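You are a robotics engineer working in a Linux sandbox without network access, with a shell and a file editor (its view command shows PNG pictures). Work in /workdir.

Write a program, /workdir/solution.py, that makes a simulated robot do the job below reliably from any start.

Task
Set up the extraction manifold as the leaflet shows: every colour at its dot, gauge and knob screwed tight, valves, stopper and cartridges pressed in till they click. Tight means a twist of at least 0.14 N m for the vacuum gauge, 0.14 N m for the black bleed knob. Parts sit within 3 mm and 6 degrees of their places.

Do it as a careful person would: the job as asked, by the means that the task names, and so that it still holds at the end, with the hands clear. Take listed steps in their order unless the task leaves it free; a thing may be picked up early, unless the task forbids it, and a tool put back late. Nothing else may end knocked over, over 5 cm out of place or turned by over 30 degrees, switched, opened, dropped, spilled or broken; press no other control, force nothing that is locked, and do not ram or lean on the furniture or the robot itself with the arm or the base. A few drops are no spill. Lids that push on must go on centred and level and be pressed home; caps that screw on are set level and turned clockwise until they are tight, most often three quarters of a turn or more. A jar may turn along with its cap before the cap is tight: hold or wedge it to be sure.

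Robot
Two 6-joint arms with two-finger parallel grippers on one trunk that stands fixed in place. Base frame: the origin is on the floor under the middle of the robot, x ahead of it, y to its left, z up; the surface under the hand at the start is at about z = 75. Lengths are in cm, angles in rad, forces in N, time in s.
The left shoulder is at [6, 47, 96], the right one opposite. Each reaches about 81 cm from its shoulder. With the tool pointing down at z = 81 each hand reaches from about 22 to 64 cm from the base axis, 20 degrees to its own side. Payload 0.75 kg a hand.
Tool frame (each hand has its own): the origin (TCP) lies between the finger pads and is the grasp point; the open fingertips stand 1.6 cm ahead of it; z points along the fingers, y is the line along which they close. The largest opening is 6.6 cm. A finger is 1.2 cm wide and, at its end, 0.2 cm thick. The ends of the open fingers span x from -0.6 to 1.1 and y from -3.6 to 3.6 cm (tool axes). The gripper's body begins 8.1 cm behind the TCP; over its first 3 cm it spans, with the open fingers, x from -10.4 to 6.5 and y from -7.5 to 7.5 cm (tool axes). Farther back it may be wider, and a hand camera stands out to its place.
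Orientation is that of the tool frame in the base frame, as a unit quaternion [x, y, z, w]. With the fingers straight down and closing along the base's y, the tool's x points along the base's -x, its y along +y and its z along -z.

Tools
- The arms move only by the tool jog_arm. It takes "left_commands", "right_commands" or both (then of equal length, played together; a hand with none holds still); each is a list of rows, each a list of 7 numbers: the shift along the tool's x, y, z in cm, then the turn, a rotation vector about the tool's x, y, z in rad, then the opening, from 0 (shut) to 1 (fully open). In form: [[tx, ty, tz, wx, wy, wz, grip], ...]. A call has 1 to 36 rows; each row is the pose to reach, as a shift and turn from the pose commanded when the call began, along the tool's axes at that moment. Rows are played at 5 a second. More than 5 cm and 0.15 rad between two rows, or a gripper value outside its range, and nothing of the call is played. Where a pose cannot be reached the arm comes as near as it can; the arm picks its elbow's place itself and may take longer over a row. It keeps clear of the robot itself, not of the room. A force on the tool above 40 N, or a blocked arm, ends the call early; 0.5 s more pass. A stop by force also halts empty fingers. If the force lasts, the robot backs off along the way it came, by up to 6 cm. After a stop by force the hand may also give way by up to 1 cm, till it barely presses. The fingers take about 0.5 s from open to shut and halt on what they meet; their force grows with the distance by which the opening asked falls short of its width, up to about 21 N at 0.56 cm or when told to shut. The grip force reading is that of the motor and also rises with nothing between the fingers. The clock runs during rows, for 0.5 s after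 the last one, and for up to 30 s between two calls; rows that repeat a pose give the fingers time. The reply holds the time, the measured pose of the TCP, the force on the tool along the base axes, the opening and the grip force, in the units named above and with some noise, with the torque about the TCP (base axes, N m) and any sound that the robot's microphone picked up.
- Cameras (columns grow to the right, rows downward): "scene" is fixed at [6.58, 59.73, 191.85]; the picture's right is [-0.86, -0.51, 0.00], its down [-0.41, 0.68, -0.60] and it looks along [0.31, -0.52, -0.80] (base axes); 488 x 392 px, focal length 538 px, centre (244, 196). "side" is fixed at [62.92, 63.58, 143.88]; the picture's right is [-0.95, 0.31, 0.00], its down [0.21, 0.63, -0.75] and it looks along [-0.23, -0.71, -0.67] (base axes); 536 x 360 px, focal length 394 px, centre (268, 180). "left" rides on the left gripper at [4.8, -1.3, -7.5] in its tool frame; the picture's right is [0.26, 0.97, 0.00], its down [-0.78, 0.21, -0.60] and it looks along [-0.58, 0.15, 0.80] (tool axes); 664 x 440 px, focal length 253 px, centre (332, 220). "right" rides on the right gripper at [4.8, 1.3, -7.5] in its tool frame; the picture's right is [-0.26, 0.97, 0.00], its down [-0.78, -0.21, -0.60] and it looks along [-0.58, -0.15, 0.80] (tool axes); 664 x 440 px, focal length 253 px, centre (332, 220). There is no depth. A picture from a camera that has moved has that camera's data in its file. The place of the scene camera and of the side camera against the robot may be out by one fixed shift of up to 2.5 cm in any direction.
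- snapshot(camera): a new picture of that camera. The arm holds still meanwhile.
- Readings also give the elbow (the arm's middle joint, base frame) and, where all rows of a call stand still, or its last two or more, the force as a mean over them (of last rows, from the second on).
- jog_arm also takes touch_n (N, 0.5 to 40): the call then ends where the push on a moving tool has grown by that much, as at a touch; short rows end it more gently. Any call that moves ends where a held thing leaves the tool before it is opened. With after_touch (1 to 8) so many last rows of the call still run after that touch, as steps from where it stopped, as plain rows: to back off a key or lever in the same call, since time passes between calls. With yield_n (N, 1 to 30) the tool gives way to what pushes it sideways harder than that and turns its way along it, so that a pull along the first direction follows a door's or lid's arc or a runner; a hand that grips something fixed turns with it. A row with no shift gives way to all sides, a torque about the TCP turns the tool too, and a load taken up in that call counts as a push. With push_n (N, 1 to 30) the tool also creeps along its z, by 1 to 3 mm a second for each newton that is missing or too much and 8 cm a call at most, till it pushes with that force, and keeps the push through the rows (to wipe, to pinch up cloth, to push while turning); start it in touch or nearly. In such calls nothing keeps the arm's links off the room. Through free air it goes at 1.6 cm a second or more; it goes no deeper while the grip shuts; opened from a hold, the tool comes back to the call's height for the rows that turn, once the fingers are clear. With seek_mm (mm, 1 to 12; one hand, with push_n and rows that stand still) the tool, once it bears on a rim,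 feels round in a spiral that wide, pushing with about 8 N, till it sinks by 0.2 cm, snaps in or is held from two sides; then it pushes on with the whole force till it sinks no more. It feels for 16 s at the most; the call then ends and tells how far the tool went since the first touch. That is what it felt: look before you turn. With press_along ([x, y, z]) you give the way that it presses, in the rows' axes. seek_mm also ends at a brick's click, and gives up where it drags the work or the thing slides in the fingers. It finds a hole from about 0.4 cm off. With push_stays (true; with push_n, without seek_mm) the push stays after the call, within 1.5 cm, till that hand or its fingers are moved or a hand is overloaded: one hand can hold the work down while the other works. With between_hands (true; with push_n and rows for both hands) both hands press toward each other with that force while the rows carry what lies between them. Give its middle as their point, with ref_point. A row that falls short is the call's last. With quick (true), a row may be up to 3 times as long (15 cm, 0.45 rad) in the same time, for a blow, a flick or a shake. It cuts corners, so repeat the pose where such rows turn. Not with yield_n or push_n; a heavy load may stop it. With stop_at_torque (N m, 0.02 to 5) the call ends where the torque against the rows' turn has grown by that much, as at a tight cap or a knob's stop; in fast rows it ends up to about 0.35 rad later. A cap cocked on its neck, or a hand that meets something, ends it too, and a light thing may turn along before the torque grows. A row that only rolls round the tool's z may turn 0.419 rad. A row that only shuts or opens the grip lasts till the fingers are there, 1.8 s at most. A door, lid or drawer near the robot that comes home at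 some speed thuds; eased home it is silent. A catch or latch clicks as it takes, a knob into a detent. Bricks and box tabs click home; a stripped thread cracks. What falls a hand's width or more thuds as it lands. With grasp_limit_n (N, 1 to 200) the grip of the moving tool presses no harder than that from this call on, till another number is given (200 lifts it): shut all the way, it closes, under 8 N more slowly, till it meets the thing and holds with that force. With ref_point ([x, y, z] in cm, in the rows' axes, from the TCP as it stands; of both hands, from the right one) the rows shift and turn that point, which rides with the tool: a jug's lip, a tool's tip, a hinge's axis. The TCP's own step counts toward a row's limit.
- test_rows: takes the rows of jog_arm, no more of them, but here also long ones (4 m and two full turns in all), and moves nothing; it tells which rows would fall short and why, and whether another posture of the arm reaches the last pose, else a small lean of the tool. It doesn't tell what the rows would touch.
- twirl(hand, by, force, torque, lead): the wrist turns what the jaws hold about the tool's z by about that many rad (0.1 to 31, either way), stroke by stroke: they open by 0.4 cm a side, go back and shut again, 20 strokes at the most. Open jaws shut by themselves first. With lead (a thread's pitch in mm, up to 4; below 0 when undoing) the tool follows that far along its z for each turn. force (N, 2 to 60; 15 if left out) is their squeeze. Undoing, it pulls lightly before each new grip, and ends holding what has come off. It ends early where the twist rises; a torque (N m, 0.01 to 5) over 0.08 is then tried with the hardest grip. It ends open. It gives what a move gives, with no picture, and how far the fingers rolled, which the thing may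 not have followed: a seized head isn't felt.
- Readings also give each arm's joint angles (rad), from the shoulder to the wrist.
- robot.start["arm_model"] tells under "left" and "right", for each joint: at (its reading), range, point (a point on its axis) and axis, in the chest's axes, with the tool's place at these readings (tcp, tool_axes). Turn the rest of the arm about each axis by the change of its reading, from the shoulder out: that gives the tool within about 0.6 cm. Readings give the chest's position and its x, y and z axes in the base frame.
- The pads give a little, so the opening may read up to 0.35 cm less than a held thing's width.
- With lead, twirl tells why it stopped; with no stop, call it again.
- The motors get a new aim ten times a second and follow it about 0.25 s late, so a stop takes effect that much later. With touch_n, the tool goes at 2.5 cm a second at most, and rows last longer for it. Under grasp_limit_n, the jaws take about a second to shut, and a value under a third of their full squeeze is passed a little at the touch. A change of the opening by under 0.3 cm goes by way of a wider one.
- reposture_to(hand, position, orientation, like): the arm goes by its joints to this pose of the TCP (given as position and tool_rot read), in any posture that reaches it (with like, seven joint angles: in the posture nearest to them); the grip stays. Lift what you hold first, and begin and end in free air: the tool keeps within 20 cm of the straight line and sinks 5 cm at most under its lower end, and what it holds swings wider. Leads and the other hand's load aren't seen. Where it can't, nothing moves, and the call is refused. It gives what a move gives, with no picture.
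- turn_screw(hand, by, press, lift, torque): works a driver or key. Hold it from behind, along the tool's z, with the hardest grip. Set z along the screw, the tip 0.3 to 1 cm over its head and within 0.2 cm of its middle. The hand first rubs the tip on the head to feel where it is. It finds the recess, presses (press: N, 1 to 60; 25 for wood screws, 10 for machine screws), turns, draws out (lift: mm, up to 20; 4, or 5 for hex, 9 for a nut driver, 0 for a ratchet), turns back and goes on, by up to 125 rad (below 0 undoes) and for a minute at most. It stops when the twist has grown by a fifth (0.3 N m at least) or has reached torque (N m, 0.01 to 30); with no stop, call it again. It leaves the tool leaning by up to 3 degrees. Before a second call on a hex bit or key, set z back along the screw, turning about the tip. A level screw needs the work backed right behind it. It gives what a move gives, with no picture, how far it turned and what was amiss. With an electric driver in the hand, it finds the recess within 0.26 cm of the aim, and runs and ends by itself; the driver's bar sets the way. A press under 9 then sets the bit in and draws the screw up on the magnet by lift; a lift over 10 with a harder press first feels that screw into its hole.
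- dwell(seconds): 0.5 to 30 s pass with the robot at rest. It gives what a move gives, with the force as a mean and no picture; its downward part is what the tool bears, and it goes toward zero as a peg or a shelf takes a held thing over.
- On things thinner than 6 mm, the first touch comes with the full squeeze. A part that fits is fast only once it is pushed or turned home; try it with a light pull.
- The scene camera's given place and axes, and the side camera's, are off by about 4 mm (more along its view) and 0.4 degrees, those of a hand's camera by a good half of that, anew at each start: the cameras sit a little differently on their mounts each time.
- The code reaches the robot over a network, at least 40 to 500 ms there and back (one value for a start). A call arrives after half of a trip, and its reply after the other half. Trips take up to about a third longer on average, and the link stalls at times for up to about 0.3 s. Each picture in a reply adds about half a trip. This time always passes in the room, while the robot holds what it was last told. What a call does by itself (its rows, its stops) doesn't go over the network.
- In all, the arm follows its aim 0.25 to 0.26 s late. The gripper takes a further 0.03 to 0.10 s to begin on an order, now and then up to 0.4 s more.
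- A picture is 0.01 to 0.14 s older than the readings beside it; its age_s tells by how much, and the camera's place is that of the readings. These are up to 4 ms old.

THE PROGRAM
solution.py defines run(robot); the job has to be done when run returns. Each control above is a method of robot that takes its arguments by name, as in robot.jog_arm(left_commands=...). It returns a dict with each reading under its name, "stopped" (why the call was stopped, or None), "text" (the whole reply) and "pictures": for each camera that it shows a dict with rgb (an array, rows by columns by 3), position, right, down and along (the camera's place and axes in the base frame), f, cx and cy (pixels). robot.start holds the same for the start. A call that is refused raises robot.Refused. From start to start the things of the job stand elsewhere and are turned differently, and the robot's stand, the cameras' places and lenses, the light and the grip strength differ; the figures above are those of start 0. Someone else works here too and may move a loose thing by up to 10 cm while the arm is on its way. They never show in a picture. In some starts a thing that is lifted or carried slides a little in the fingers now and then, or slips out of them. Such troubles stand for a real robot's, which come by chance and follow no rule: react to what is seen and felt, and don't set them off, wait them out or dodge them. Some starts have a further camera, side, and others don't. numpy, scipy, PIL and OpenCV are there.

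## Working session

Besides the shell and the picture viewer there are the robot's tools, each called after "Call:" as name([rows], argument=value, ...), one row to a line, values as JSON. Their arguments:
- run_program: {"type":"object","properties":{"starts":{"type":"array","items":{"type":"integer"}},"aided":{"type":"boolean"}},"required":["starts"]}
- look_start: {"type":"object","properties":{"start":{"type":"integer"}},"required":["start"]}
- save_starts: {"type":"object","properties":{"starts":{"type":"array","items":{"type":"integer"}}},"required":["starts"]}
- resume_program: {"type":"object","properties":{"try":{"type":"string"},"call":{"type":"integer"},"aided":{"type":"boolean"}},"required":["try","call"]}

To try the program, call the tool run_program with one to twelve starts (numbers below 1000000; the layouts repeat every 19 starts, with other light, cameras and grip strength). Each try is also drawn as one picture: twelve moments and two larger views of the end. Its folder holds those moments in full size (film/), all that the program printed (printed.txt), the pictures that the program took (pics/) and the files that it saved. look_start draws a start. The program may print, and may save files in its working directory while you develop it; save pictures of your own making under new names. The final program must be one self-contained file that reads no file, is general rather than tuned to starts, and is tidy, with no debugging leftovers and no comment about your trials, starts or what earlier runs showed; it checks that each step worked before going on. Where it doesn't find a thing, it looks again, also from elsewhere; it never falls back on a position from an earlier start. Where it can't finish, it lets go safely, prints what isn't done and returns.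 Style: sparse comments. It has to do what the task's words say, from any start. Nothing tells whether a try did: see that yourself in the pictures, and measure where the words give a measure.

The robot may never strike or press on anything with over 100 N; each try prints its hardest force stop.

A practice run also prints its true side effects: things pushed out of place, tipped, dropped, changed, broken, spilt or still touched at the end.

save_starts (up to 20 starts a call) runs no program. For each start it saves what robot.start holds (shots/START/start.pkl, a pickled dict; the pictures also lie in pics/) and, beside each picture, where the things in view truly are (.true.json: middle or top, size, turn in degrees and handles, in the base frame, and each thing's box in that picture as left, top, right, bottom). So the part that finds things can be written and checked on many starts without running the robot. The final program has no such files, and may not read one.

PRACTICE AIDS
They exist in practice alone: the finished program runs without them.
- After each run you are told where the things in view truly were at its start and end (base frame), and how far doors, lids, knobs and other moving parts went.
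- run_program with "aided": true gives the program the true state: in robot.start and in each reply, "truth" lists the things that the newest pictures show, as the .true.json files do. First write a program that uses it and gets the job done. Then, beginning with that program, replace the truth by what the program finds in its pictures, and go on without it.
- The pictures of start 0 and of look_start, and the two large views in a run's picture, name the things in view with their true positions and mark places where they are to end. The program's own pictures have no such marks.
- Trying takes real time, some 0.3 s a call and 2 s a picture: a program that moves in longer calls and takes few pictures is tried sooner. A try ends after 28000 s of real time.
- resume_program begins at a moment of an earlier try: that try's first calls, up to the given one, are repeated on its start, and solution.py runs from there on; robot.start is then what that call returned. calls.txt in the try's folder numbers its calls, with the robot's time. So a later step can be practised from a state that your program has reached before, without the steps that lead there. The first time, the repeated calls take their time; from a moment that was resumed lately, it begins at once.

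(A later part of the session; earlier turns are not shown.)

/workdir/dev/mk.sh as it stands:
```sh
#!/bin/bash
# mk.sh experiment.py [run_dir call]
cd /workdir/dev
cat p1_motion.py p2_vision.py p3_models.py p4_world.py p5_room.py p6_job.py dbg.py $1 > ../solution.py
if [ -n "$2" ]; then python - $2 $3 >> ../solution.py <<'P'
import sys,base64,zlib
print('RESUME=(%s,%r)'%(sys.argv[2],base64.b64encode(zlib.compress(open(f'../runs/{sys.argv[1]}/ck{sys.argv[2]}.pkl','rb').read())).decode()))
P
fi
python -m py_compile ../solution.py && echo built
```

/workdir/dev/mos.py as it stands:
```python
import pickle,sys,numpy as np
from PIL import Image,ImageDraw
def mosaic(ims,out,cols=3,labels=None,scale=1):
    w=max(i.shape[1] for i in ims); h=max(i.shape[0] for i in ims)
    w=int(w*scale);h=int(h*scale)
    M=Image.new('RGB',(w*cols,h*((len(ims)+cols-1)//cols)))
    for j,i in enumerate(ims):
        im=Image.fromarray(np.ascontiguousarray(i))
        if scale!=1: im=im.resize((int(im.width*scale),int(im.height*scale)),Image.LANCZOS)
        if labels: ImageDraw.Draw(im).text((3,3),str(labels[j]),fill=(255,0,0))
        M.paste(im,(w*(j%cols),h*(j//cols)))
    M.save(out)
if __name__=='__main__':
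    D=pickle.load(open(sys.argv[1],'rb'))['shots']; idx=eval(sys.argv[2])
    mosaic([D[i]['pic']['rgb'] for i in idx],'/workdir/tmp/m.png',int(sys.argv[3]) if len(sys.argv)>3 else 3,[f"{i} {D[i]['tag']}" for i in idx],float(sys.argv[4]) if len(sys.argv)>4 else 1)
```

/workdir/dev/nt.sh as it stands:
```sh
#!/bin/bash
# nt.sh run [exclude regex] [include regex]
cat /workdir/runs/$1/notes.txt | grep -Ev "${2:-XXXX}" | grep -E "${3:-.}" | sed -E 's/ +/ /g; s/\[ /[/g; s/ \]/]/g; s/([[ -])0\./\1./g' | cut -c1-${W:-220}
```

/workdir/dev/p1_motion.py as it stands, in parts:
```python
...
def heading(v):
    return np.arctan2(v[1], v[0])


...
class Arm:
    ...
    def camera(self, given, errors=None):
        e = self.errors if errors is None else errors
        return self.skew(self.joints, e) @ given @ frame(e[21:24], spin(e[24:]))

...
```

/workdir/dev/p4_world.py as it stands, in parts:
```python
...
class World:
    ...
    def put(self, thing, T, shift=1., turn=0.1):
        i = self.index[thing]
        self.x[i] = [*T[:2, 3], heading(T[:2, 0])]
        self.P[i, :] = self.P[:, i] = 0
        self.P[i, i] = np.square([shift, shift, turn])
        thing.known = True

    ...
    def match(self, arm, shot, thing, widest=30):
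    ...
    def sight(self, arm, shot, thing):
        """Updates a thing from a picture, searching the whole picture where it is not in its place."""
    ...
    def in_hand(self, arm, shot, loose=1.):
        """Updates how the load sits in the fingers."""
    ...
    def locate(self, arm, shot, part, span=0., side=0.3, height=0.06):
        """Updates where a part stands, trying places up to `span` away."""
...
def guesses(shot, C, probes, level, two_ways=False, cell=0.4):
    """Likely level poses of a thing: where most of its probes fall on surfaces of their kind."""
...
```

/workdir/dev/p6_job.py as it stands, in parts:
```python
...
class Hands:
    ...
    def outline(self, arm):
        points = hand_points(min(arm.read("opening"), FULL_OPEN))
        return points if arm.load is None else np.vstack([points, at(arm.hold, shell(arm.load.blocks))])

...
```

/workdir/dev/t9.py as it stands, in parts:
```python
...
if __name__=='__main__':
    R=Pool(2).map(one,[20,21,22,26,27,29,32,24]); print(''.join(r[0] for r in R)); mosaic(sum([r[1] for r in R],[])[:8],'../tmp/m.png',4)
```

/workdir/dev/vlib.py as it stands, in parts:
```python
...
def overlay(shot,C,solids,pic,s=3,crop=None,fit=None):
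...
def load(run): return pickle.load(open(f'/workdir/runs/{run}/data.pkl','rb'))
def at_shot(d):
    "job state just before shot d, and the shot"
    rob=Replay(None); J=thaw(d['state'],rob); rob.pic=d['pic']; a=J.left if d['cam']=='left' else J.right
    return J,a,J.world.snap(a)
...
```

```bash
cd /workdir/dev; cat > t12.py <<'E'
from vlib import *
ims=[]
D=load('014_start0')['shots']
for i in (41,42,44,47,49):
    J,a,s=at_shot(D[i]); W=J.world; g=W.parts['gauge']; C=a.camera(s.T)
    if a.load is not None: f=W.in_hand(a,s)
    else:
        W.sight(a,s,g.home); C=a.camera(s.T); f=W.locate(a,s,g)
    ims.append(overlay(s,C,None,D[i]['pic'],3,(600,520),f))
D=load('014_start2')['shots']
ims.append(D[6]['pic']['rgb'][:, 30:630])
mosaic(ims,'../tmp/m.png',3)
for i in (4,5,6,7):
    J,a,s=at_shot(D[i]); W=J.world; th=W.rack
    for t in W.things:
        if t is not th: W.sight(a,s,t)
    for T in guesses(s,a.camera(s.T),th.probes,W.bench):
        W.put(th,T,.6,.04); f=W.match(a,s,th,12)
        m=f.good[np.array([x.mark for x in th.solids])[f.outline.owner]] if f.count else np.zeros(0)
        print(i,T[:2,3],round(heading(T[:2,0]),2),round(f.share,2),round(f.count),m.sum().round(),len(m))
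E
python t12.py
```

```text
4 [ 66.4 -24. ] -1.57 0.6 54 29.0 32
6 [ 66.4 -23.6] -1.62 0.59 70 42.0 48
```

View /workdir/tmp/m.png

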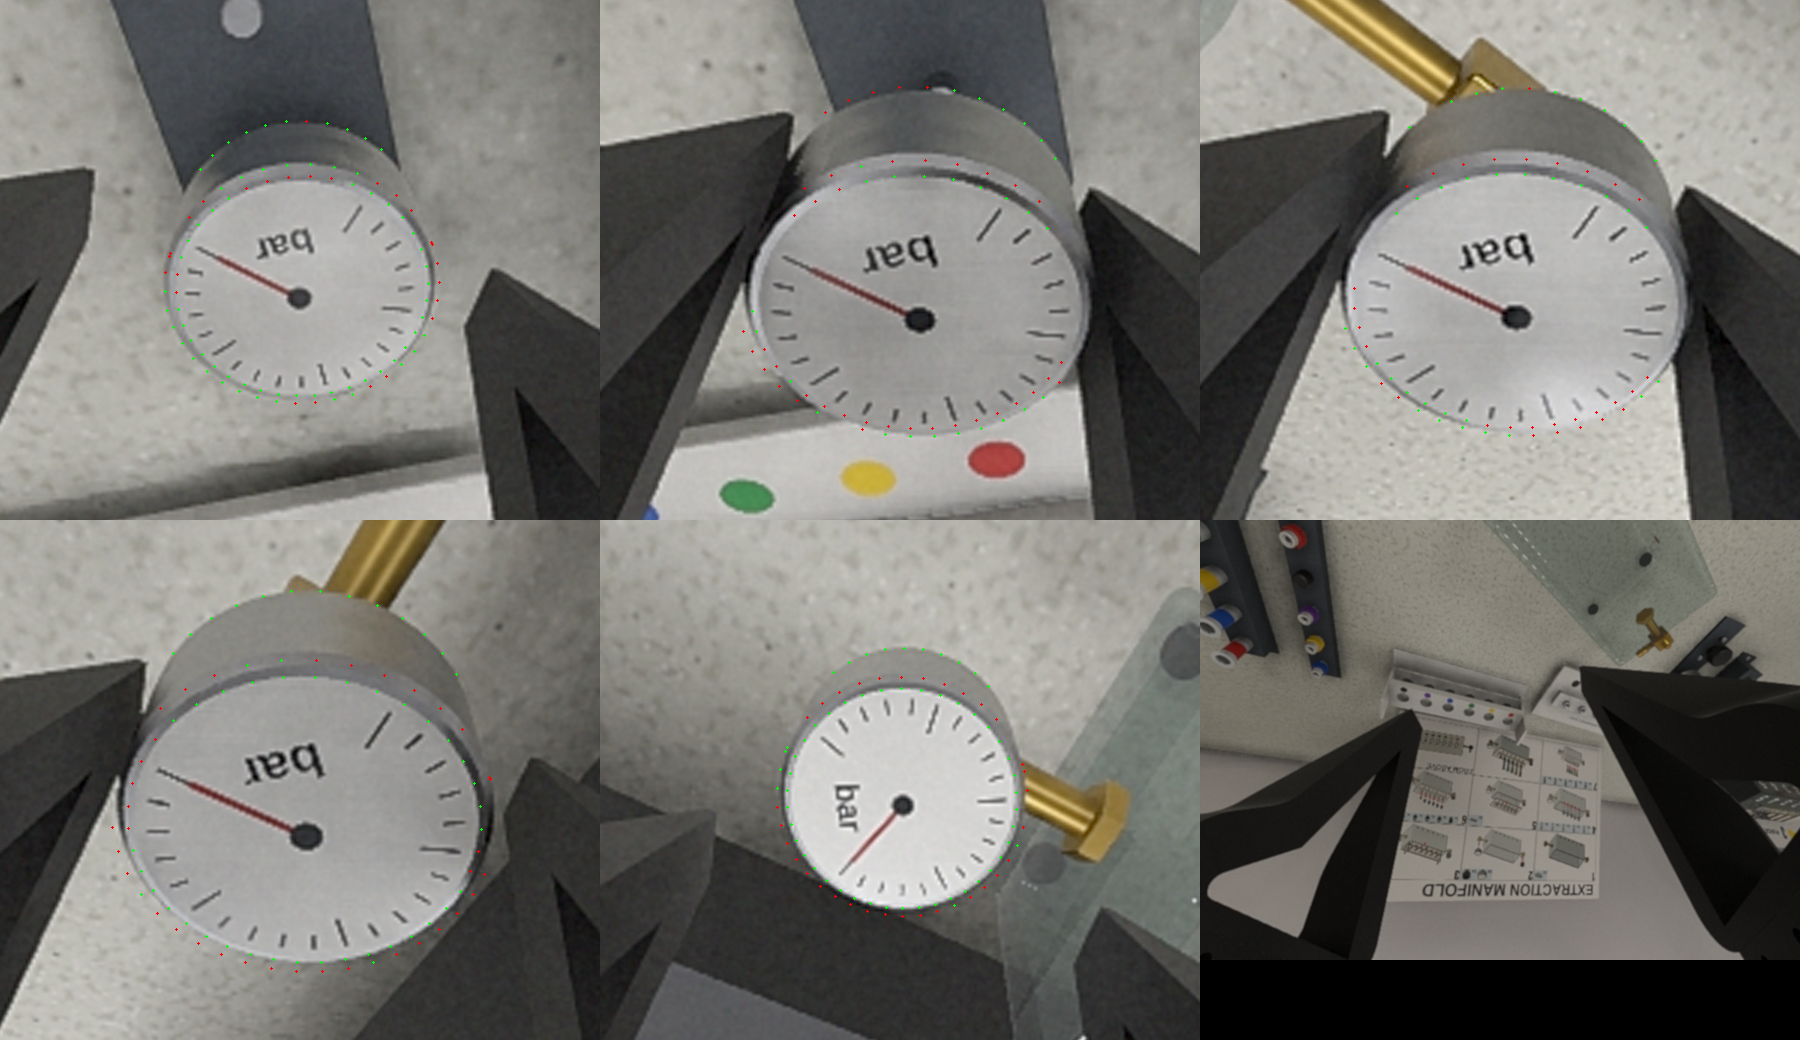

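```bash
cd /workdir/dev; wc -l *.py mk.sh nt.sh; cat p1_motion.py
```

```text
    12 a1.py
    16 a2.py
    16 a3.py
    33 a4.py
    52 a5.py
    60 ba.py
    45 base0.py
     8 crop.py
    60 dbg.py
    29 e1.py
    33 e2.py
    23 e3.py
    34 e4.py
    16 e5.py
     9 e6.py
    24 e7.py
    45 kin.py
    31 lay.py
    52 models0.py
    15 mos.py
   338 p1_motion.py
   316 p2_vision.py
   118 p3_models.py
   217 p4_world.py
   138 p5_room.py
   374 p6_job.py
    12 t1.py
    29 t10.py
    17 t11.py
    20 t12.py
    31 t2.py
    16 t3.py
    19 t4.py
    12 t5.py
    13 t6.py
    21 t7.py
    24 t8.py
    18 t9.py
    56 vlib.py
    10 mk.sh
     3 nt.sh
  2415 total
"""Sets up the extraction manifold: knob and gauge, rack, tubes, lid, valves and stopper, cartridges."""
import copy
import itertools

import cv2
import numpy as np
from scipy.optimize import linear_sum_assignment
from scipy.spatial.transform import Rotation

UP = np.array([0., 0., 1.])
UPPER, BEND, FORE, HAND = np.hypot(30, 5.955), np.arctan2(5.955, 30), 30., 20.
ROLL_LIMIT = 2.95
FULL_OPEN = 6.6
STIFFNESS = np.array([43., 265., 227., 10.4, 37., 10.4])
# What sets a hand off from its readings: joint offsets, passing joint errors, sag, shoulder place, camera mount.
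ERROR_SPREAD = np.repeat([0.02, 0.05, 0.0008, 0.002, 0.008, 0.2, 0.004, 0.25, 0.005], [3, 3, 3, 3, 3, 3, 3, 3, 3])


class Trouble(Exception):
    pass


# ---------------------------------------------------------------- geometry

def unit(v):
    return v / np.linalg.norm(v, axis=-1, keepdims=True)


def wrap(a):
    return (a + np.pi) % (2 * np.pi) - np.pi


def spin(w):
    return Rotation.from_rotvec(w).as_matrix()


def unspin(R):
    return Rotation.from_matrix(R).as_rotvec()


def rot_y(a):
    c, s = np.cos(a), np.sin(a)
    return np.array([[c, 0, s], [0, 1, 0], [-s, 0, c]])


def rot_z(a):
    c, s = np.cos(a), np.sin(a)
    return np.array([[c, -s, 0], [s, c, 0], [0, 0, 1]])


def frame(p=(0, 0, 0), R=np.eye(3)):
    T = np.eye(4)
    T[:3, :3], T[:3, 3] = R, p
    return T


def inv(T):
    return frame(-T[:3, :3].T @ T[:3, 3], T[:3, :3].T)


def at(T, p):
    return np.asarray(p, float) @ T[:3, :3].T + T[:3, 3]


def shifted(T, d):
    return frame(T[:3, 3] + d, T[:3, :3])


def heading(v):
    return np.arctan2(v[1], v[0])


def flat(a):
    return np.array([np.cos(a), np.sin(a), 0.])


def tool(p, facing, lean=0.):
    """Tool pose with level jaws; the fingers lean from straight down toward the heading `facing`."""
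    return frame(p, rot_z(facing) @ rot_y(-lean) @ np.diag([-1., 1., -1.]))


def pinch(p, facing, lean=0., across=0.27):
    """The same, with the middle of the pads at p."""
    T = tool([0, 0, 0], facing, lean)
    return shifted(T, p - at(T, [across, 0, 0.9]))


def nudged(T, x, pivot):
    """T shifted by x[:3] and turned by x[3:] about the pivot, all along base axes."""
    R = spin(x[3:])
    return frame(pivot + x[:3] + R @ (T[:3, 3] - pivot), R @ T[:3, :3])


def nudge(A, B, pivot):
    """The shift and turn about the pivot that take A to B."""
    D = B @ inv(A)
    return np.r_[at(D, pivot) - pivot, unspin(D[:3, :3])]


def blend(A, B, t):
    return frame(A[:3, 3] + t * (B[:3, 3] - A[:3, 3]), A[:3, :3] @ spin(t * unspin(A[:3, :3].T @ B[:3, :3])))


# ---------------------------------------------------------------- arms

class Arm:
    """Moves one arm by its readings and leads each joint's command across its friction band."""

    def __init__(self, link, name):
        self.link, self.name = link, name
        start = link.robot.start
        model = start["arm_model"][name]
        self.shoulder = np.round(start["chest position"], 1) + model["point"][1]
        self.sense = np.sign(model["axis"][0][2])
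        self.signs = np.array([self.sense, 1, 1, self.sense, 1, self.sense])
        self.grip, self.load, self.hold = 1., None, np.eye(4)
        self.errors = np.zeros(len(ERROR_SPREAD))
        self.trim = np.zeros((2, 6))
        self.way = np.zeros(6)
        self.forget()

    def read(self, key):
        return self.link.now[f"{self.name}_{key}"]

    @property
    def joints(self):
        return np.delete(self.read("joint angles"), 2) * self.signs

    @property
    def reading(self):
        by_joints = self.forward(self.joints)
        by_pose = frame(self.read("position"), Rotation.from_quat(self.read("tool_rot")).as_matrix())
        return frame(self.read("position"), blend(by_joints, by_pose, 0.5)[:3, :3])

    @property
    def pose(self):
        return self.skew(self.joints) @ self.reading

    def skew(self, q, errors=None):
        """The motion that takes the hand from where it is read to where it is."""
        e = self.errors if errors is None else errors
        hand, fore = 0.24 * np.sin(q[1] + q[2] + q[4]), 0.6 * np.sin(q[1] + q[2])
        sag = np.array([0, e[12] * (0.6 * np.sin(q[1] + BEND) + fore + hand), e[13] * (fore + hand), 0, e[14] * 4 * hand, 0])
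        return nudged(self.forward(q + e[:6] + e[6:12] + sag), e[15:21], self.shoulder) @ inv(self.forward(q))

    def camera(self, given, errors=None):
        e = self.errors if errors is None else errors
        return self.skew(self.joints, e) @ given @ frame(e[21:24], spin(e[24:]))

    def solve(self, T, roll=0., least_bend=0.3):
        """Joint readings at which the hand truly is at T, or None."""
        q = self.inverse(T, roll, BEND)
        q = self.joints if q is None else q
        for _ in range(2):
            q = self.inverse(inv(self.skew(q)) @ T, roll, least_bend)
            if q is None:
                break
        return q

    def forward(self, q):
        R = rot_z(q[0]) @ rot_y(q[1])
        p = self.shoulder + R @ [UPPER * np.sin(BEND), 0, UPPER * np.cos(BEND)]
        R = R @ rot_y(q[2])
        p = p + R[:, 2] * FORE
        R = R @ rot_z(q[3]) @ rot_y(q[4]) @ rot_z(q[5])
        return frame(p + R[:, 2] * HAND, R)

    def inverse(self, T, roll=0., least_bend=0.42):
        w = T[:3, 3] - T[:3, 2] * HAND - self.shoulder
        d = np.linalg.norm(w)
        bend = (d * d - UPPER ** 2 - FORE ** 2) / (2 * UPPER * FORE)
        if not -0.9 < bend < np.cos(least_bend - BEND):
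            return None
        q0, q2 = heading(w), np.arccos(bend) + BEND
        q1 = np.arctan2(np.hypot(w[0], w[1]), w[2]) - np.arccos((UPPER ** 2 + d * d - FORE ** 2) / (2 * UPPER * d)) - BEND
        M = (rot_z(q0) @ rot_y(q1 + q2)).T @ T[:3, :3]
        q5 = roll + wrap(np.arctan2(M[2, 1], -M[2, 0]) - roll)
        return np.array([q0, q1, q2, np.arctan2(M[1, 2], M[0, 2]), np.arccos(np.clip(M[2, 2], -1, 1)), q5])

    def reaches(self, T, least_bend=0.55):
        q = self.solve(T, 0., least_bend)
        return q is not None and abs(q[3]) < 1.2 and 0.25 < q[4] < 2.1 and abs(q[5]) < ROLL_LIMIT - 0.1

    def bearing(self, p):
        return heading(np.asarray(p)[:2] - self.shoulder[:2])

    def band(self, q):
        """Joint minus command when the joint has last moved up (row 0) or down (row 1)."""
        out = UPPER * np.sin(q[1] + BEND) + FORE * np.sin(q[1] + q[2])
        return 1e-3 * np.array([[-3, 3, -3, -3, -5, -6], [3, out, 16, 3, 6, 6]]) + self.trim

    def forget(self):
        """After a call that the robot steered itself, the command is known only roughly."""
        self.command = self.joints - self.band(self.joints).mean(0)
        self.lost = np.ones(6, bool)

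    def track(self, poses, step=3., turn=0.12):
        """Joint values along straight lines from here through the poses."""
        here, q, out = self.pose, self.joints, []
        for T in poses:
            span = max(np.linalg.norm(T[:3, 3] - here[:3, 3]) / step,
                       np.linalg.norm(unspin(here[:3, :3].T @ T[:3, :3])) / turn)
            n = max(1, int(np.ceil(span - 1e-6)))
            for k in range(1, n + 1):
                q = self.solve(blend(here, T, k / n), q[5])
                if q is None or abs(q[5]) > ROLL_LIMIT + 0.05:
                    raise Trouble(f"the {self.name} arm cannot reach {np.round(T[:3, 3], 1)}")
                out.append(q)
            here = T
        return out

    def lead(self, path):
        """Commands that make the joints follow the path."""
        q = self.inverse(self.reading, self.joints[5], BEND)
        q = self.joints if q is None else q
        lag, way, anchor, out = q - self.command, self.way.copy(), q.copy(), []
        for target in path:
            moved = np.abs(target - anchor) > [6e-4, 2.5e-3, 1.5e-3, 1e-3, 1e-3, 4e-3]
            way = np.where(moved, np.sign(target - anchor), way)
            low, high = self.band(target)
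            short = np.abs(target - q) < 0.02
            edge = np.where(way > 0, np.where(short, np.minimum(lag, low), low),
                            np.where(short, np.maximum(lag, high), high))
            lag = np.where(moved, edge, lag)
            anchor = np.where(moved, target, anchor)
            out.append(anchor - lag)
        return out, way

    def rows(self, commands):
        back, last, out = inv(self.forward(self.command)), np.eye(4), []
        for q in commands:
            D = back @ self.forward(q)
            rolls_only = np.allclose(D[:3, 2:], np.eye(4)[:3, 2:], atol=1e-9)
            span = max(np.linalg.norm(D[:3, 3] - last[:3, 3]) / 4.9,
                       np.linalg.norm(unspin(last[:3, :3].T @ D[:3, :3])) / (0.41 if rolls_only else 0.145))
            n = max(1, int(np.ceil(span)))
            for k in range(1, n + 1):
                M = blend(last, D, k / n)
                out.append([*M[:3, 3].tolist(), *unspin(M[:3, :3]).tolist(), self.grip])
            last = D
        return out

    def play(self, commands, **options):
        """Sends joint commands as they are. Returns why the call was stopped, or None."""
        stopped = self.link.call("jog_arm", **{f"{self.name}_commands": self.rows(commands)}, **options)["stopped"]
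        self.command = commands[-1]
        if stopped:
            self.command, self.lost = self.joints - np.clip(0, *self.band(self.joints)), np.ones(6, bool)
        return stopped

    def follow(self, path):
        while path:
            n, before = min(len(path), 30), self.joints
            while True:
                commands, way = self.lead(path[:n])
                if len(self.rows(commands)) <= 36 and abs(path[n - 1][5] - before[5]) < 2.6:
                    break
                n -= 1
            stopped = self.play(commands)
            if stopped:
                return stopped
            self.way = way
            self.learn(np.vstack([before, *path[:n]]))
            path = path[n:]
        return None

    def learn(self, path):
        q = self.joints
        tail = path[-1] - path[max(0, len(path) - 5)]
        slid = (tail * self.way > 0.03) & (np.abs(q - path[-1]) < 0.07)
        side = (self.way < 0).astype(int)
        miss = q - self.command - self.band(q)[side, np.arange(6)]
        self.command = self.command + miss * (slid & self.lost)
        self.trim[side, np.arange(6)] += 0.3 * np.clip(miss, -0.01, 0.01) * (slid & ~self.lost)
        self.lost &= ~slid

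    def move(self, *poses, step=3.):
        return self.follow(self.track(poses, step))

    def jacobian(self, q):
        T = self.forward(q)
        return np.stack([nudge(T, self.forward(q + 1e-5 * e), T[:3, 3]) * 1e5 for e in np.eye(6)], 1)

    def press(self, T, force, then=(), step=0.5):
        """Moves to T, strains the soft joints to push down by that many newtons, and goes on under that push."""
        n = len(self.track([T], step))
        commands, self.way = self.lead(self.track([T, *then], step))
        rising = np.linspace(0, force, int(force / 4) + 2)[1:]
        forces = np.r_[np.zeros(n), rising, np.full(len(commands) - n + 1, force)]
        commands = commands[:n] + commands[n - 1:n] * len(rising) + commands[n:] + commands[-1:]
        return self.play([q - f * self.jacobian(q)[2] / 100 / STIFFNESS for q, f in zip(commands, forces)])

    def roll(self, to, step=0.4, **options):
        """Turns the last joint alone."""
        commands = np.linspace(self.command, np.r_[self.command[:5], to], int(abs(to - self.command[5]) / step) + 2)[1:]
        for part in np.array_split(commands, int(abs(to - self.command[5]) / 2.9) + 1):
            stopped = self.play(part, **options)
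            if stopped:
                return stopped
        return None

    def jaws(self, width, **options):
        self.grip = float(np.clip(width / FULL_OPEN, 0, 1))
        self.link.call("jog_arm", **{f"{self.name}_commands": [[0] * 6 + [self.grip]]}, **options)
        return self.read("opening")

    def relax(self):
        """Takes the strain off the joints."""
        q = self.joints
        low, high = self.band(q)
        self.play([q - np.clip(q - self.command, low + 0.2 * (high - low), high - 0.2 * (high - low))])

    def steered(self, name, **options):
        reply = self.link.call(name, **options)
        self.forget()
        return reply

    def reposture(self, T):
        q = self.solve(T)
        T = self.forward(q)
        self.link.call("reposture_to", hand=self.name, position=T[:3, 3].tolist(),
                       orientation=Rotation.from_matrix(T[:3, :3]).as_quat().tolist(),
                       like=np.insert(q * self.signs, 2, 0.).tolist())
        self.command, self.lost = q, np.zeros(6, bool)


class Link:
    """The robot and its newest readings."""

    def __init__(self, robot):
        self.robot, self.now = robot, robot.start

    def call(self, name, **options):
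        self.now = getattr(self.robot, name)(**options)
        return self.now

    def picture(self, camera):
        return self.robot.snapshot(camera=camera)["pictures"][camera]
```

```bash
cd /workdir/dev; cat p2_vision.py
```

```text
# ---------------------------------------------------------------- solid models

class Solid:
    """A box (half sizes) or an upright cylinder (radius, radius, half height) in its own frame."""

    def __init__(self, round_, T, half, colour, weight=1., opaque=True):
        self.round, self.T, self.half = round_, T, np.array(half, float)
        self.colour, self.weight, self.opaque = np.array(colour, float), weight, opaque
        self.mark = False

    def moved(self, T):
        out = copy.copy(self)
        out.T = T @ self.T
        return out

    def telling(self):
        """Flags a solid by which its thing is told from others, and one end from the other."""
        self.mark = True
        return self

    def edges(self, eye, f):
        """Points and tangents along its edges and outline, some four pixels apart."""
        e, (a, b, c) = at(inv(self.T), eye), self.half
        gap = 4 * max(np.linalg.norm(e), 5.) / f
        points, tangents = [], []

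        def line(p, axis, half):
            n = int(np.clip(2 * half / gap, 1, 36))
            t = np.eye(3)[axis]
            points.append(p + np.outer((np.arange(n) + 0.5) / n * 2 - 1, t) * half)
            tangents.append(np.tile(t, (n, 1)))

        if self.round:
            n = int(np.clip(2 * np.pi * a / gap, 10, 40))
            ring = np.arange(n) * 2 * np.pi / n
            out = np.c_[np.cos(ring), np.sin(ring), np.zeros(n)]
            for s in (1, -1) if c > 0.02 else (1,):
                seen = (s * e[2] > c) | (out @ e > a)
                points.append((out * a + [0, 0, s * c])[seen])
                tangents.append(np.cross(UP, out)[seen])
            if c > 0.1 and np.hypot(*e[:2]) > a * 1.05:
                for s in (1, -1):
                    line(a * flat(heading(e) + s * np.arccos(a / np.hypot(*e[:2]))), 2, c)
        else:
            for axis in range(3):
                i, j = (axis + 1) % 3, (axis + 2) % 3
                for si in (1, -1):
                    for sj in (1, -1):
                        if si * e[i] > self.half[i] or sj * e[j] > self.half[j]:
                            p = np.zeros(3)
                            p[i], p[j] = si * self.half[i], sj * self.half[j]
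                            line(p, axis, self.half[axis])
        if not points:
            return np.zeros((0, 3)), np.zeros((0, 3))
        return at(self.T, np.vstack(points)), np.vstack(tangents) @ self.T[:3, :3].T

    def hit(self, eye, rays):
        """Distance along each ray to the solid (inf for a miss) and how far the face there looks up."""
        e, d = at(inv(self.T), eye), rays @ self.T[:3, :3]
        d = np.where(np.abs(d) < 1e-9, 1e-9, d)
        near = -e / d - self.half / np.abs(d)
        far = -e / d + self.half / np.abs(d)
        if self.round:
            a, b = (d[:, :2] ** 2).sum(1), d[:, :2] @ e[:2]
            square = b * b - a * (e[:2] @ e[:2] - self.half[0] ** 2)
            root = np.sqrt(np.maximum(square, 0))
            near[:, 0] = near[:, 1] = np.where(square > 0, (-b - root) / a, np.inf)
            far[:, 0] = far[:, 1] = (-b + root) / a
        t, face = near.max(1), near.argmax(1)
        return np.where((t < far.min(1)) & (t > 0), t, np.inf), np.abs(self.T[2, face])


def box(x, y, z, colour, weight=1., opaque=True):
    x, y, z = (np.array((-v, v) if np.isscalar(v) else v, float) for v in (x, y, z))
    return Solid(False, frame([x.mean(), y.mean(), z.mean()]), np.abs(np.diff([x, y, z])[:, 0]) / 2,
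                 colour, weight, opaque)


def drum(x, y, z, radius, colour, weight=1., opaque=True):
    return Solid(True, frame([x, y, np.mean(z)]), [radius, radius, (z[1] - z[0]) / 2], colour, weight, opaque)


def spot(x, y, z, radius, colour, weight=1.):
    return drum(x, y, (z - 0.01, z + 0.01), radius, colour, weight)


def rod(a, b, radius, colour, weight=1.):
    a, b = np.array(a, float), np.array(b, float)
    z = unit(b - a)
    return Solid(True, frame((a + b) / 2, np.c_[np.cross(UP, z), UP, z]),
                 [radius, radius, np.linalg.norm(b - a) / 2], colour, weight)


def placed(solids, T, weight=1.):
    out = [s.moved(T) for s in solids]
    for s in out:
        s.weight *= weight
    return out


def trace(solids, eye, rays):
    """Distance, index and expected colour of what each ray meets."""
    depth, which = np.full(len(rays), np.inf), np.full(len(rays), -1)
    colour = np.tile(np.array(BENCH, float), (len(rays), 1))
    clear = []
    for k, s in enumerate(solids):
        to = s.T[:3, 3] - eye
        maybe = np.flatnonzero(to @ to - (rays @ to) ** 2 < s.half @ s.half)
        if not len(maybe):
            continue
        t, up = s.hit(eye, rays[maybe])
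        if not s.opaque:
            clear.append((s, maybe, t))
            continue
        front = t < depth[maybe]
        i = maybe[front]
        depth[i], which[i], colour[i] = t[front], k, np.outer(0.78 + 0.22 * up[front], s.colour)
    for s, maybe, t in clear:
        colour[maybe[t < depth[maybe]]] *= s.colour
    return depth, which, colour


# ---------------------------------------------------------------- pictures

def ramp(value, nought, one):
    return np.clip((value - nought) / (one - nought), 0, 1)


class Shot:
    """A picture with its colours scaled to the bench, its camera, and the pixels that fingers leave free."""

    def __init__(self, picture):
        rgb = np.asarray(picture["rgb"], np.float32)
        self.f, self.centre = picture["f"], np.array([picture["cx"], picture["cy"]]) - 0.5
        u, _, vt = np.linalg.svd(np.c_[picture["right"], picture["down"], picture["along"]])
        self.T = frame(picture["position"], u @ vt)
        coarse = cv2.resize(rgb, None, fx=0.125, fy=0.125, interpolation=cv2.INTER_AREA).reshape(-1, 3)
        light = coarse.mean(1)
        pale = (light >= np.percentile(light, 55)) & (np.ptp(coarse, axis=1) < 0.35 * light)
        white = np.median(coarse[pale] if pale.sum() > 20 else coarse, axis=0)
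        self.rgb = cv2.GaussianBlur(rgb / white * np.array(BENCH, np.float32), (0, 0), 0.7)
        self.free = np.ones(rgb.shape[:2], np.uint8)
        self.maps = {}

    def hide_fingers(self, camera_in_tool, opening):
        for side in (1, -1):
            for piece in FINGER:
                uv = self.pixels(camera_in_tool, (piece + [0, opening / 2, 0]) * [1, side, 1])
                cv2.fillConvexPoly(self.free, cv2.convexHull(np.clip(uv, -3000, 3000).astype(np.int32)), 0)
        self.free = cv2.erode(self.free, np.ones((9, 9), np.uint8))

    def likeness(self, kind):
        """From -1 to 1, how much each pixel looks like a kind of surface."""
        if kind not in self.maps:
            rgb = cv2.GaussianBlur(self.rgb, (0, 0), 2.5) if kind in ("glass", "bare") else self.rgb
            light, tint = rgb.mean(2), (rgb[..., 1] - rgb[..., 0]) / (rgb[..., 1] + rgb[..., 0] + 0.02)
            if kind == "colour":
                like = np.max([self.likeness(c) for c in COLOURS], 0) / 2 + 0.5
            elif kind == "black":
                like = ramp(rgb.max(2), 0.45, 0.33)
            elif kind == "pale":
                like = ramp(rgb.min(2), 0.3, 0.42)
            elif kind == "glass":
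                like = ramp(tint, 0.015, 0.035) * ramp(light, 0.25, 0.35)
            elif kind == "bare":
                like = ramp(tint, 0.035, 0.015)
            else:
                hue, want = rgb / (light[..., None] + 0.03), np.divide(PAINT[kind], np.mean(PAINT[kind]) + 0.03)
                hue, want = hue - hue.mean(2, keepdims=True), want - want.mean()
                along = hue @ unit(want)
                like = ramp(along / (np.linalg.norm(hue, axis=2) + 1e-6), 0.85, 0.94) * ramp(along / np.linalg.norm(want), 0.2, 0.45)
            self.maps[kind] = (2 * like - 1).astype(np.float32)
        return self.maps[kind]

    def pixels(self, C, points):
        p = at(inv(C), points)
        return p[..., :2] / np.maximum(p[..., 2:], 0.5) * self.f + self.centre

    def rays(self, C, uv):
        uv = np.atleast_2d(uv)
        return unit(np.c_[(uv - self.centre) / self.f, np.ones(len(uv))]) @ C[:3, :3].T

    def on_level(self, C, uv, z):
        d = self.rays(C, uv)
        return C[:3, 3] + d * ((z - C[2, 3]) / np.minimum(d[:, 2], -1e-3))[:, None]

    def sees(self, uv, margin=3):
        h, w = self.free.shape
        u, v = np.round(uv).astype(int).T
        inside = (u >= margin) & (v >= margin) & (u < w - margin) & (v < h - margin)
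        return inside & (self.free[np.clip(v, 0, h - 1), np.clip(u, 0, w - 1)] > 0)

    def sample(self, uv, image=None):
        uv = np.asarray(uv, np.float32)
        flat_uv = uv.reshape(-1, 2)
        n = len(flat_uv)
        grid = np.resize(flat_uv, (-(-max(n, 1) // 512), 512, 2))
        image = self.rgb if image is None else image
        out = cv2.remap(image, grid, None, cv2.INTER_LINEAR, borderMode=cv2.BORDER_REPLICATE)
        return out.reshape(-1, *image.shape[2:])[:n].reshape(*uv.shape[:-1], *image.shape[2:])


class Outline:
    """The edges of solids that a camera at C should see, with the colour step expected across each."""

    def __init__(self, shot, C, solids, least=0.12):
        eye, parts = C[:3, 3], []
        for k, s in enumerate(solids):
            if s.weight > 0:
                p, t = s.edges(eye, shot.f)
                parts.append(np.c_[p, t, np.full(len(p), k), np.arange(len(p))])
        rows = np.vstack(parts)
        rows = rows[((rows[:, :3] - eye) @ C[:3, 2] > 2) & shot.sees(shot.pixels(C, rows[:, :3]))]
        points, owner = rows[:, :3], rows[:, 6].astype(int)
        uv = shot.pixels(C, points)
        along = shot.pixels(C, points + 0.01 * rows[:, 3:6]) - uv
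        normal = unit(along[:, ::-1] * [1, -1] + 1e-12)
        reach = np.linalg.norm(points - eye, axis=1)
        offsets = np.array([-1.8, -0.35, 0.35, 1.8])
        depth, which, colour = trace(solids, eye, shot.rays(C, (uv + offsets[:, None, None] * normal).reshape(-1, 2)))
        depth, which, colour = depth.reshape(4, -1), which.reshape(4, -1), colour.reshape(4, -1, 3)
        step = colour[2] - colour[1]
        size = np.linalg.norm(step, axis=1)
        clean = np.linalg.norm(colour[0] - colour[1], axis=1) + np.linalg.norm(colour[3] - colour[2], axis=1)
        clear = np.array([not s.opaque for s in solids])[owner]
        keep = (size > least) & (clean < 0.5 * size) & (depth[1:3].min(0) > reach - 0.12 - 0.004 * reach) & \
            ((which[1:3] == owner).any(0) | clear)
        self.points, self.normal, self.owner, self.index = points[keep], normal[keep], owner[keep], rows[keep, 7]
        self.step, self.size = unit(step[keep]), size[keep]
        self.weight = np.array([s.weight for s in solids])[self.owner] * np.minimum(1, self.size / 0.4)

    def measure(self, shot, uv, window):
        """Offset along each normal to the matching edge in the picture, and how clear that edge is."""
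        s = np.arange(-window - 1, window + 1.01, 0.5)
        line = uv[:, None] + s[:, None] * self.normal[:, None]
        side = self.normal[:, None, ::-1] * [1, -1]
        profile = (shot.sample(line) + shot.sample(line + side) + shot.sample(line - side)) / 3
        rise = profile[:, 2:] - profile[:, :-2]
        s = s[1:-1]
        slope = (rise * self.step[:, None]).sum(2)
        match = slope * np.clip(slope / (np.linalg.norm(rise, axis=2) + 1e-6), 0, 1) ** 2 / self.size[:, None]
        peak = (slope[:, 1:-1] >= slope[:, :-2]) & (slope[:, 1:-1] > slope[:, 2:])
        merit = np.minimum(match[:, 1:-1], 0.22) * peak * np.exp(-0.5 * (s[1:-1] / (0.8 * window)) ** 2)
        k, i = merit.argmax(1) + 1, np.arange(len(uv))
        a, b, c = slope[i, k - 1], slope[i, k], slope[i, k + 1]
        offset = s[k] + 0.25 * np.clip((a - c) / np.minimum(a - 2 * b + c, -1e-6), -1, 1)
        found = uv + offset[:, None] * self.normal
        clarity = np.clip((match[i, k] - 0.03) / 0.1, 0, 1) * (merit.max(1) > 0) * shot.sees(found)
        return offset, clarity

    def best_shift(self, shot, uv, span, turns=(0.,)):
        """The shift and turn in the picture at which the outline fits best, as new pixel places."""
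        pick = np.argsort(-self.weight * (0.5 + np.arange(len(uv)) * 0.618 % 1))[:260]
        stride = 2 if span > 10 else 1
        soft = cv2.GaussianBlur(shot.rgb, (0, 0), 0.6 * stride)
        grid = np.arange(-span, span + 1, stride)
        shifts = np.stack(np.meshgrid(grid, grid), -1).reshape(-1, 2)
        middle, best = uv.mean(0), (-np.inf, uv)
        for turn in turns:
            R = rot_z(turn)[:2, :2]
            turned = (uv - middle) @ R.T + middle
            spots, across = turned[pick] + shifts[:, None], stride * 0.5 * self.normal[pick] + 0.6 * self.normal[pick]
            rise = shot.sample(spots + across, soft) - shot.sample(spots - across, soft)
            slope = (rise * self.step[pick]).sum(2)
            match = slope * (slope / (np.linalg.norm(rise, axis=2) + 1e-6)) ** 2 / self.size[pick]
            score = np.clip(match, -0.1, 0.3) @ self.weight[pick]
            score = score * (1 - 0.15 * (shifts ** 2).sum(1) / span ** 2)
            if score.max() > best[0]:
                best = (score.max(), turned + shifts[score.argmax()])
        return best[1]


class Fit:
    """Moves a body, within a covariance about the pivot, until its edges lie on those of the picture."""

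    def __init__(self, shot, C, body, T, covariance, pivot, others=(), widest=30):
        prior, x = np.linalg.inv(covariance + 1e-10 * np.eye(6)), np.zeros(6)
        others = placed(others, np.eye(4), 0.)
        self.T, self.pivot, self.share, self.count, self.expected = T, pivot, 0., 0., 0.

        def outline():
            line = Outline(shot, C, placed(body, nudged(T, x, pivot)) + others)
            local = at(inv(nudged(T, x, pivot)), line.points)
            uv = [shot.pixels(C, at(nudged(T, x + dx, pivot), local)) for dx in np.r_[np.eye(6) * 1e-4, np.zeros((1, 6))]]
            return line, uv[6], np.stack([(p - uv[6]) * 1e4 for p in uv[:6]], -1)

        line, uv, J = outline()
        if len(uv) < 12:
            return
        span = 2.5 * np.sqrt(np.median(np.einsum("nij,jk,nik->n", J, covariance, J)))
        if span > 5:
            wide = min(0.1, 2 * np.sqrt(C[:3, 2] @ covariance[3:, 3:] @ C[:3, 2]))
            n = int(wide * np.linalg.norm(uv - uv.mean(0), axis=1).max() / 4)
            goal = line.best_shift(shot, uv, int(min(span, widest)), np.linspace(-wide, wide, 2 * n + 1) if n else (0.,))
            J, w = J.reshape(-1, 6), 3. / len(uv)
            x = np.linalg.solve(w * J.T @ J + prior, w * J.T @ (goal - uv).ravel())
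        for window in (5, 3, 2, 1.5):
            line, uv, J = outline()
            if len(uv) < 12:
                return
            offset, clarity = line.measure(shot, uv, window)
            J = (J * line.normal[:, :, None]).sum(1)
            left = offset
            for scale in (window, window / 2, max(window / 4, 0.5), max(window / 5, 0.45)):
                w = line.weight * clarity / (1 + (left / scale) ** 2) ** 2 / 0.9 ** 2
                self.information = J.T @ (J * w[:, None])
                dx = np.linalg.solve(self.information + prior, J.T @ (w * offset) - prior @ x)
                left = offset - J @ dx
            x = x + dx
        self.outline, self.good = line, (np.abs(left) < 0.9) * clarity
        self.T, self.x, self.pull = nudged(T, x, pivot), x, (self.information + prior) @ x
        self.covariance = np.linalg.inv(self.information + prior)
        self.count, self.expected = float(self.good @ line.weight), float(line.weight.sum())
        self.share = self.count / self.expected
```

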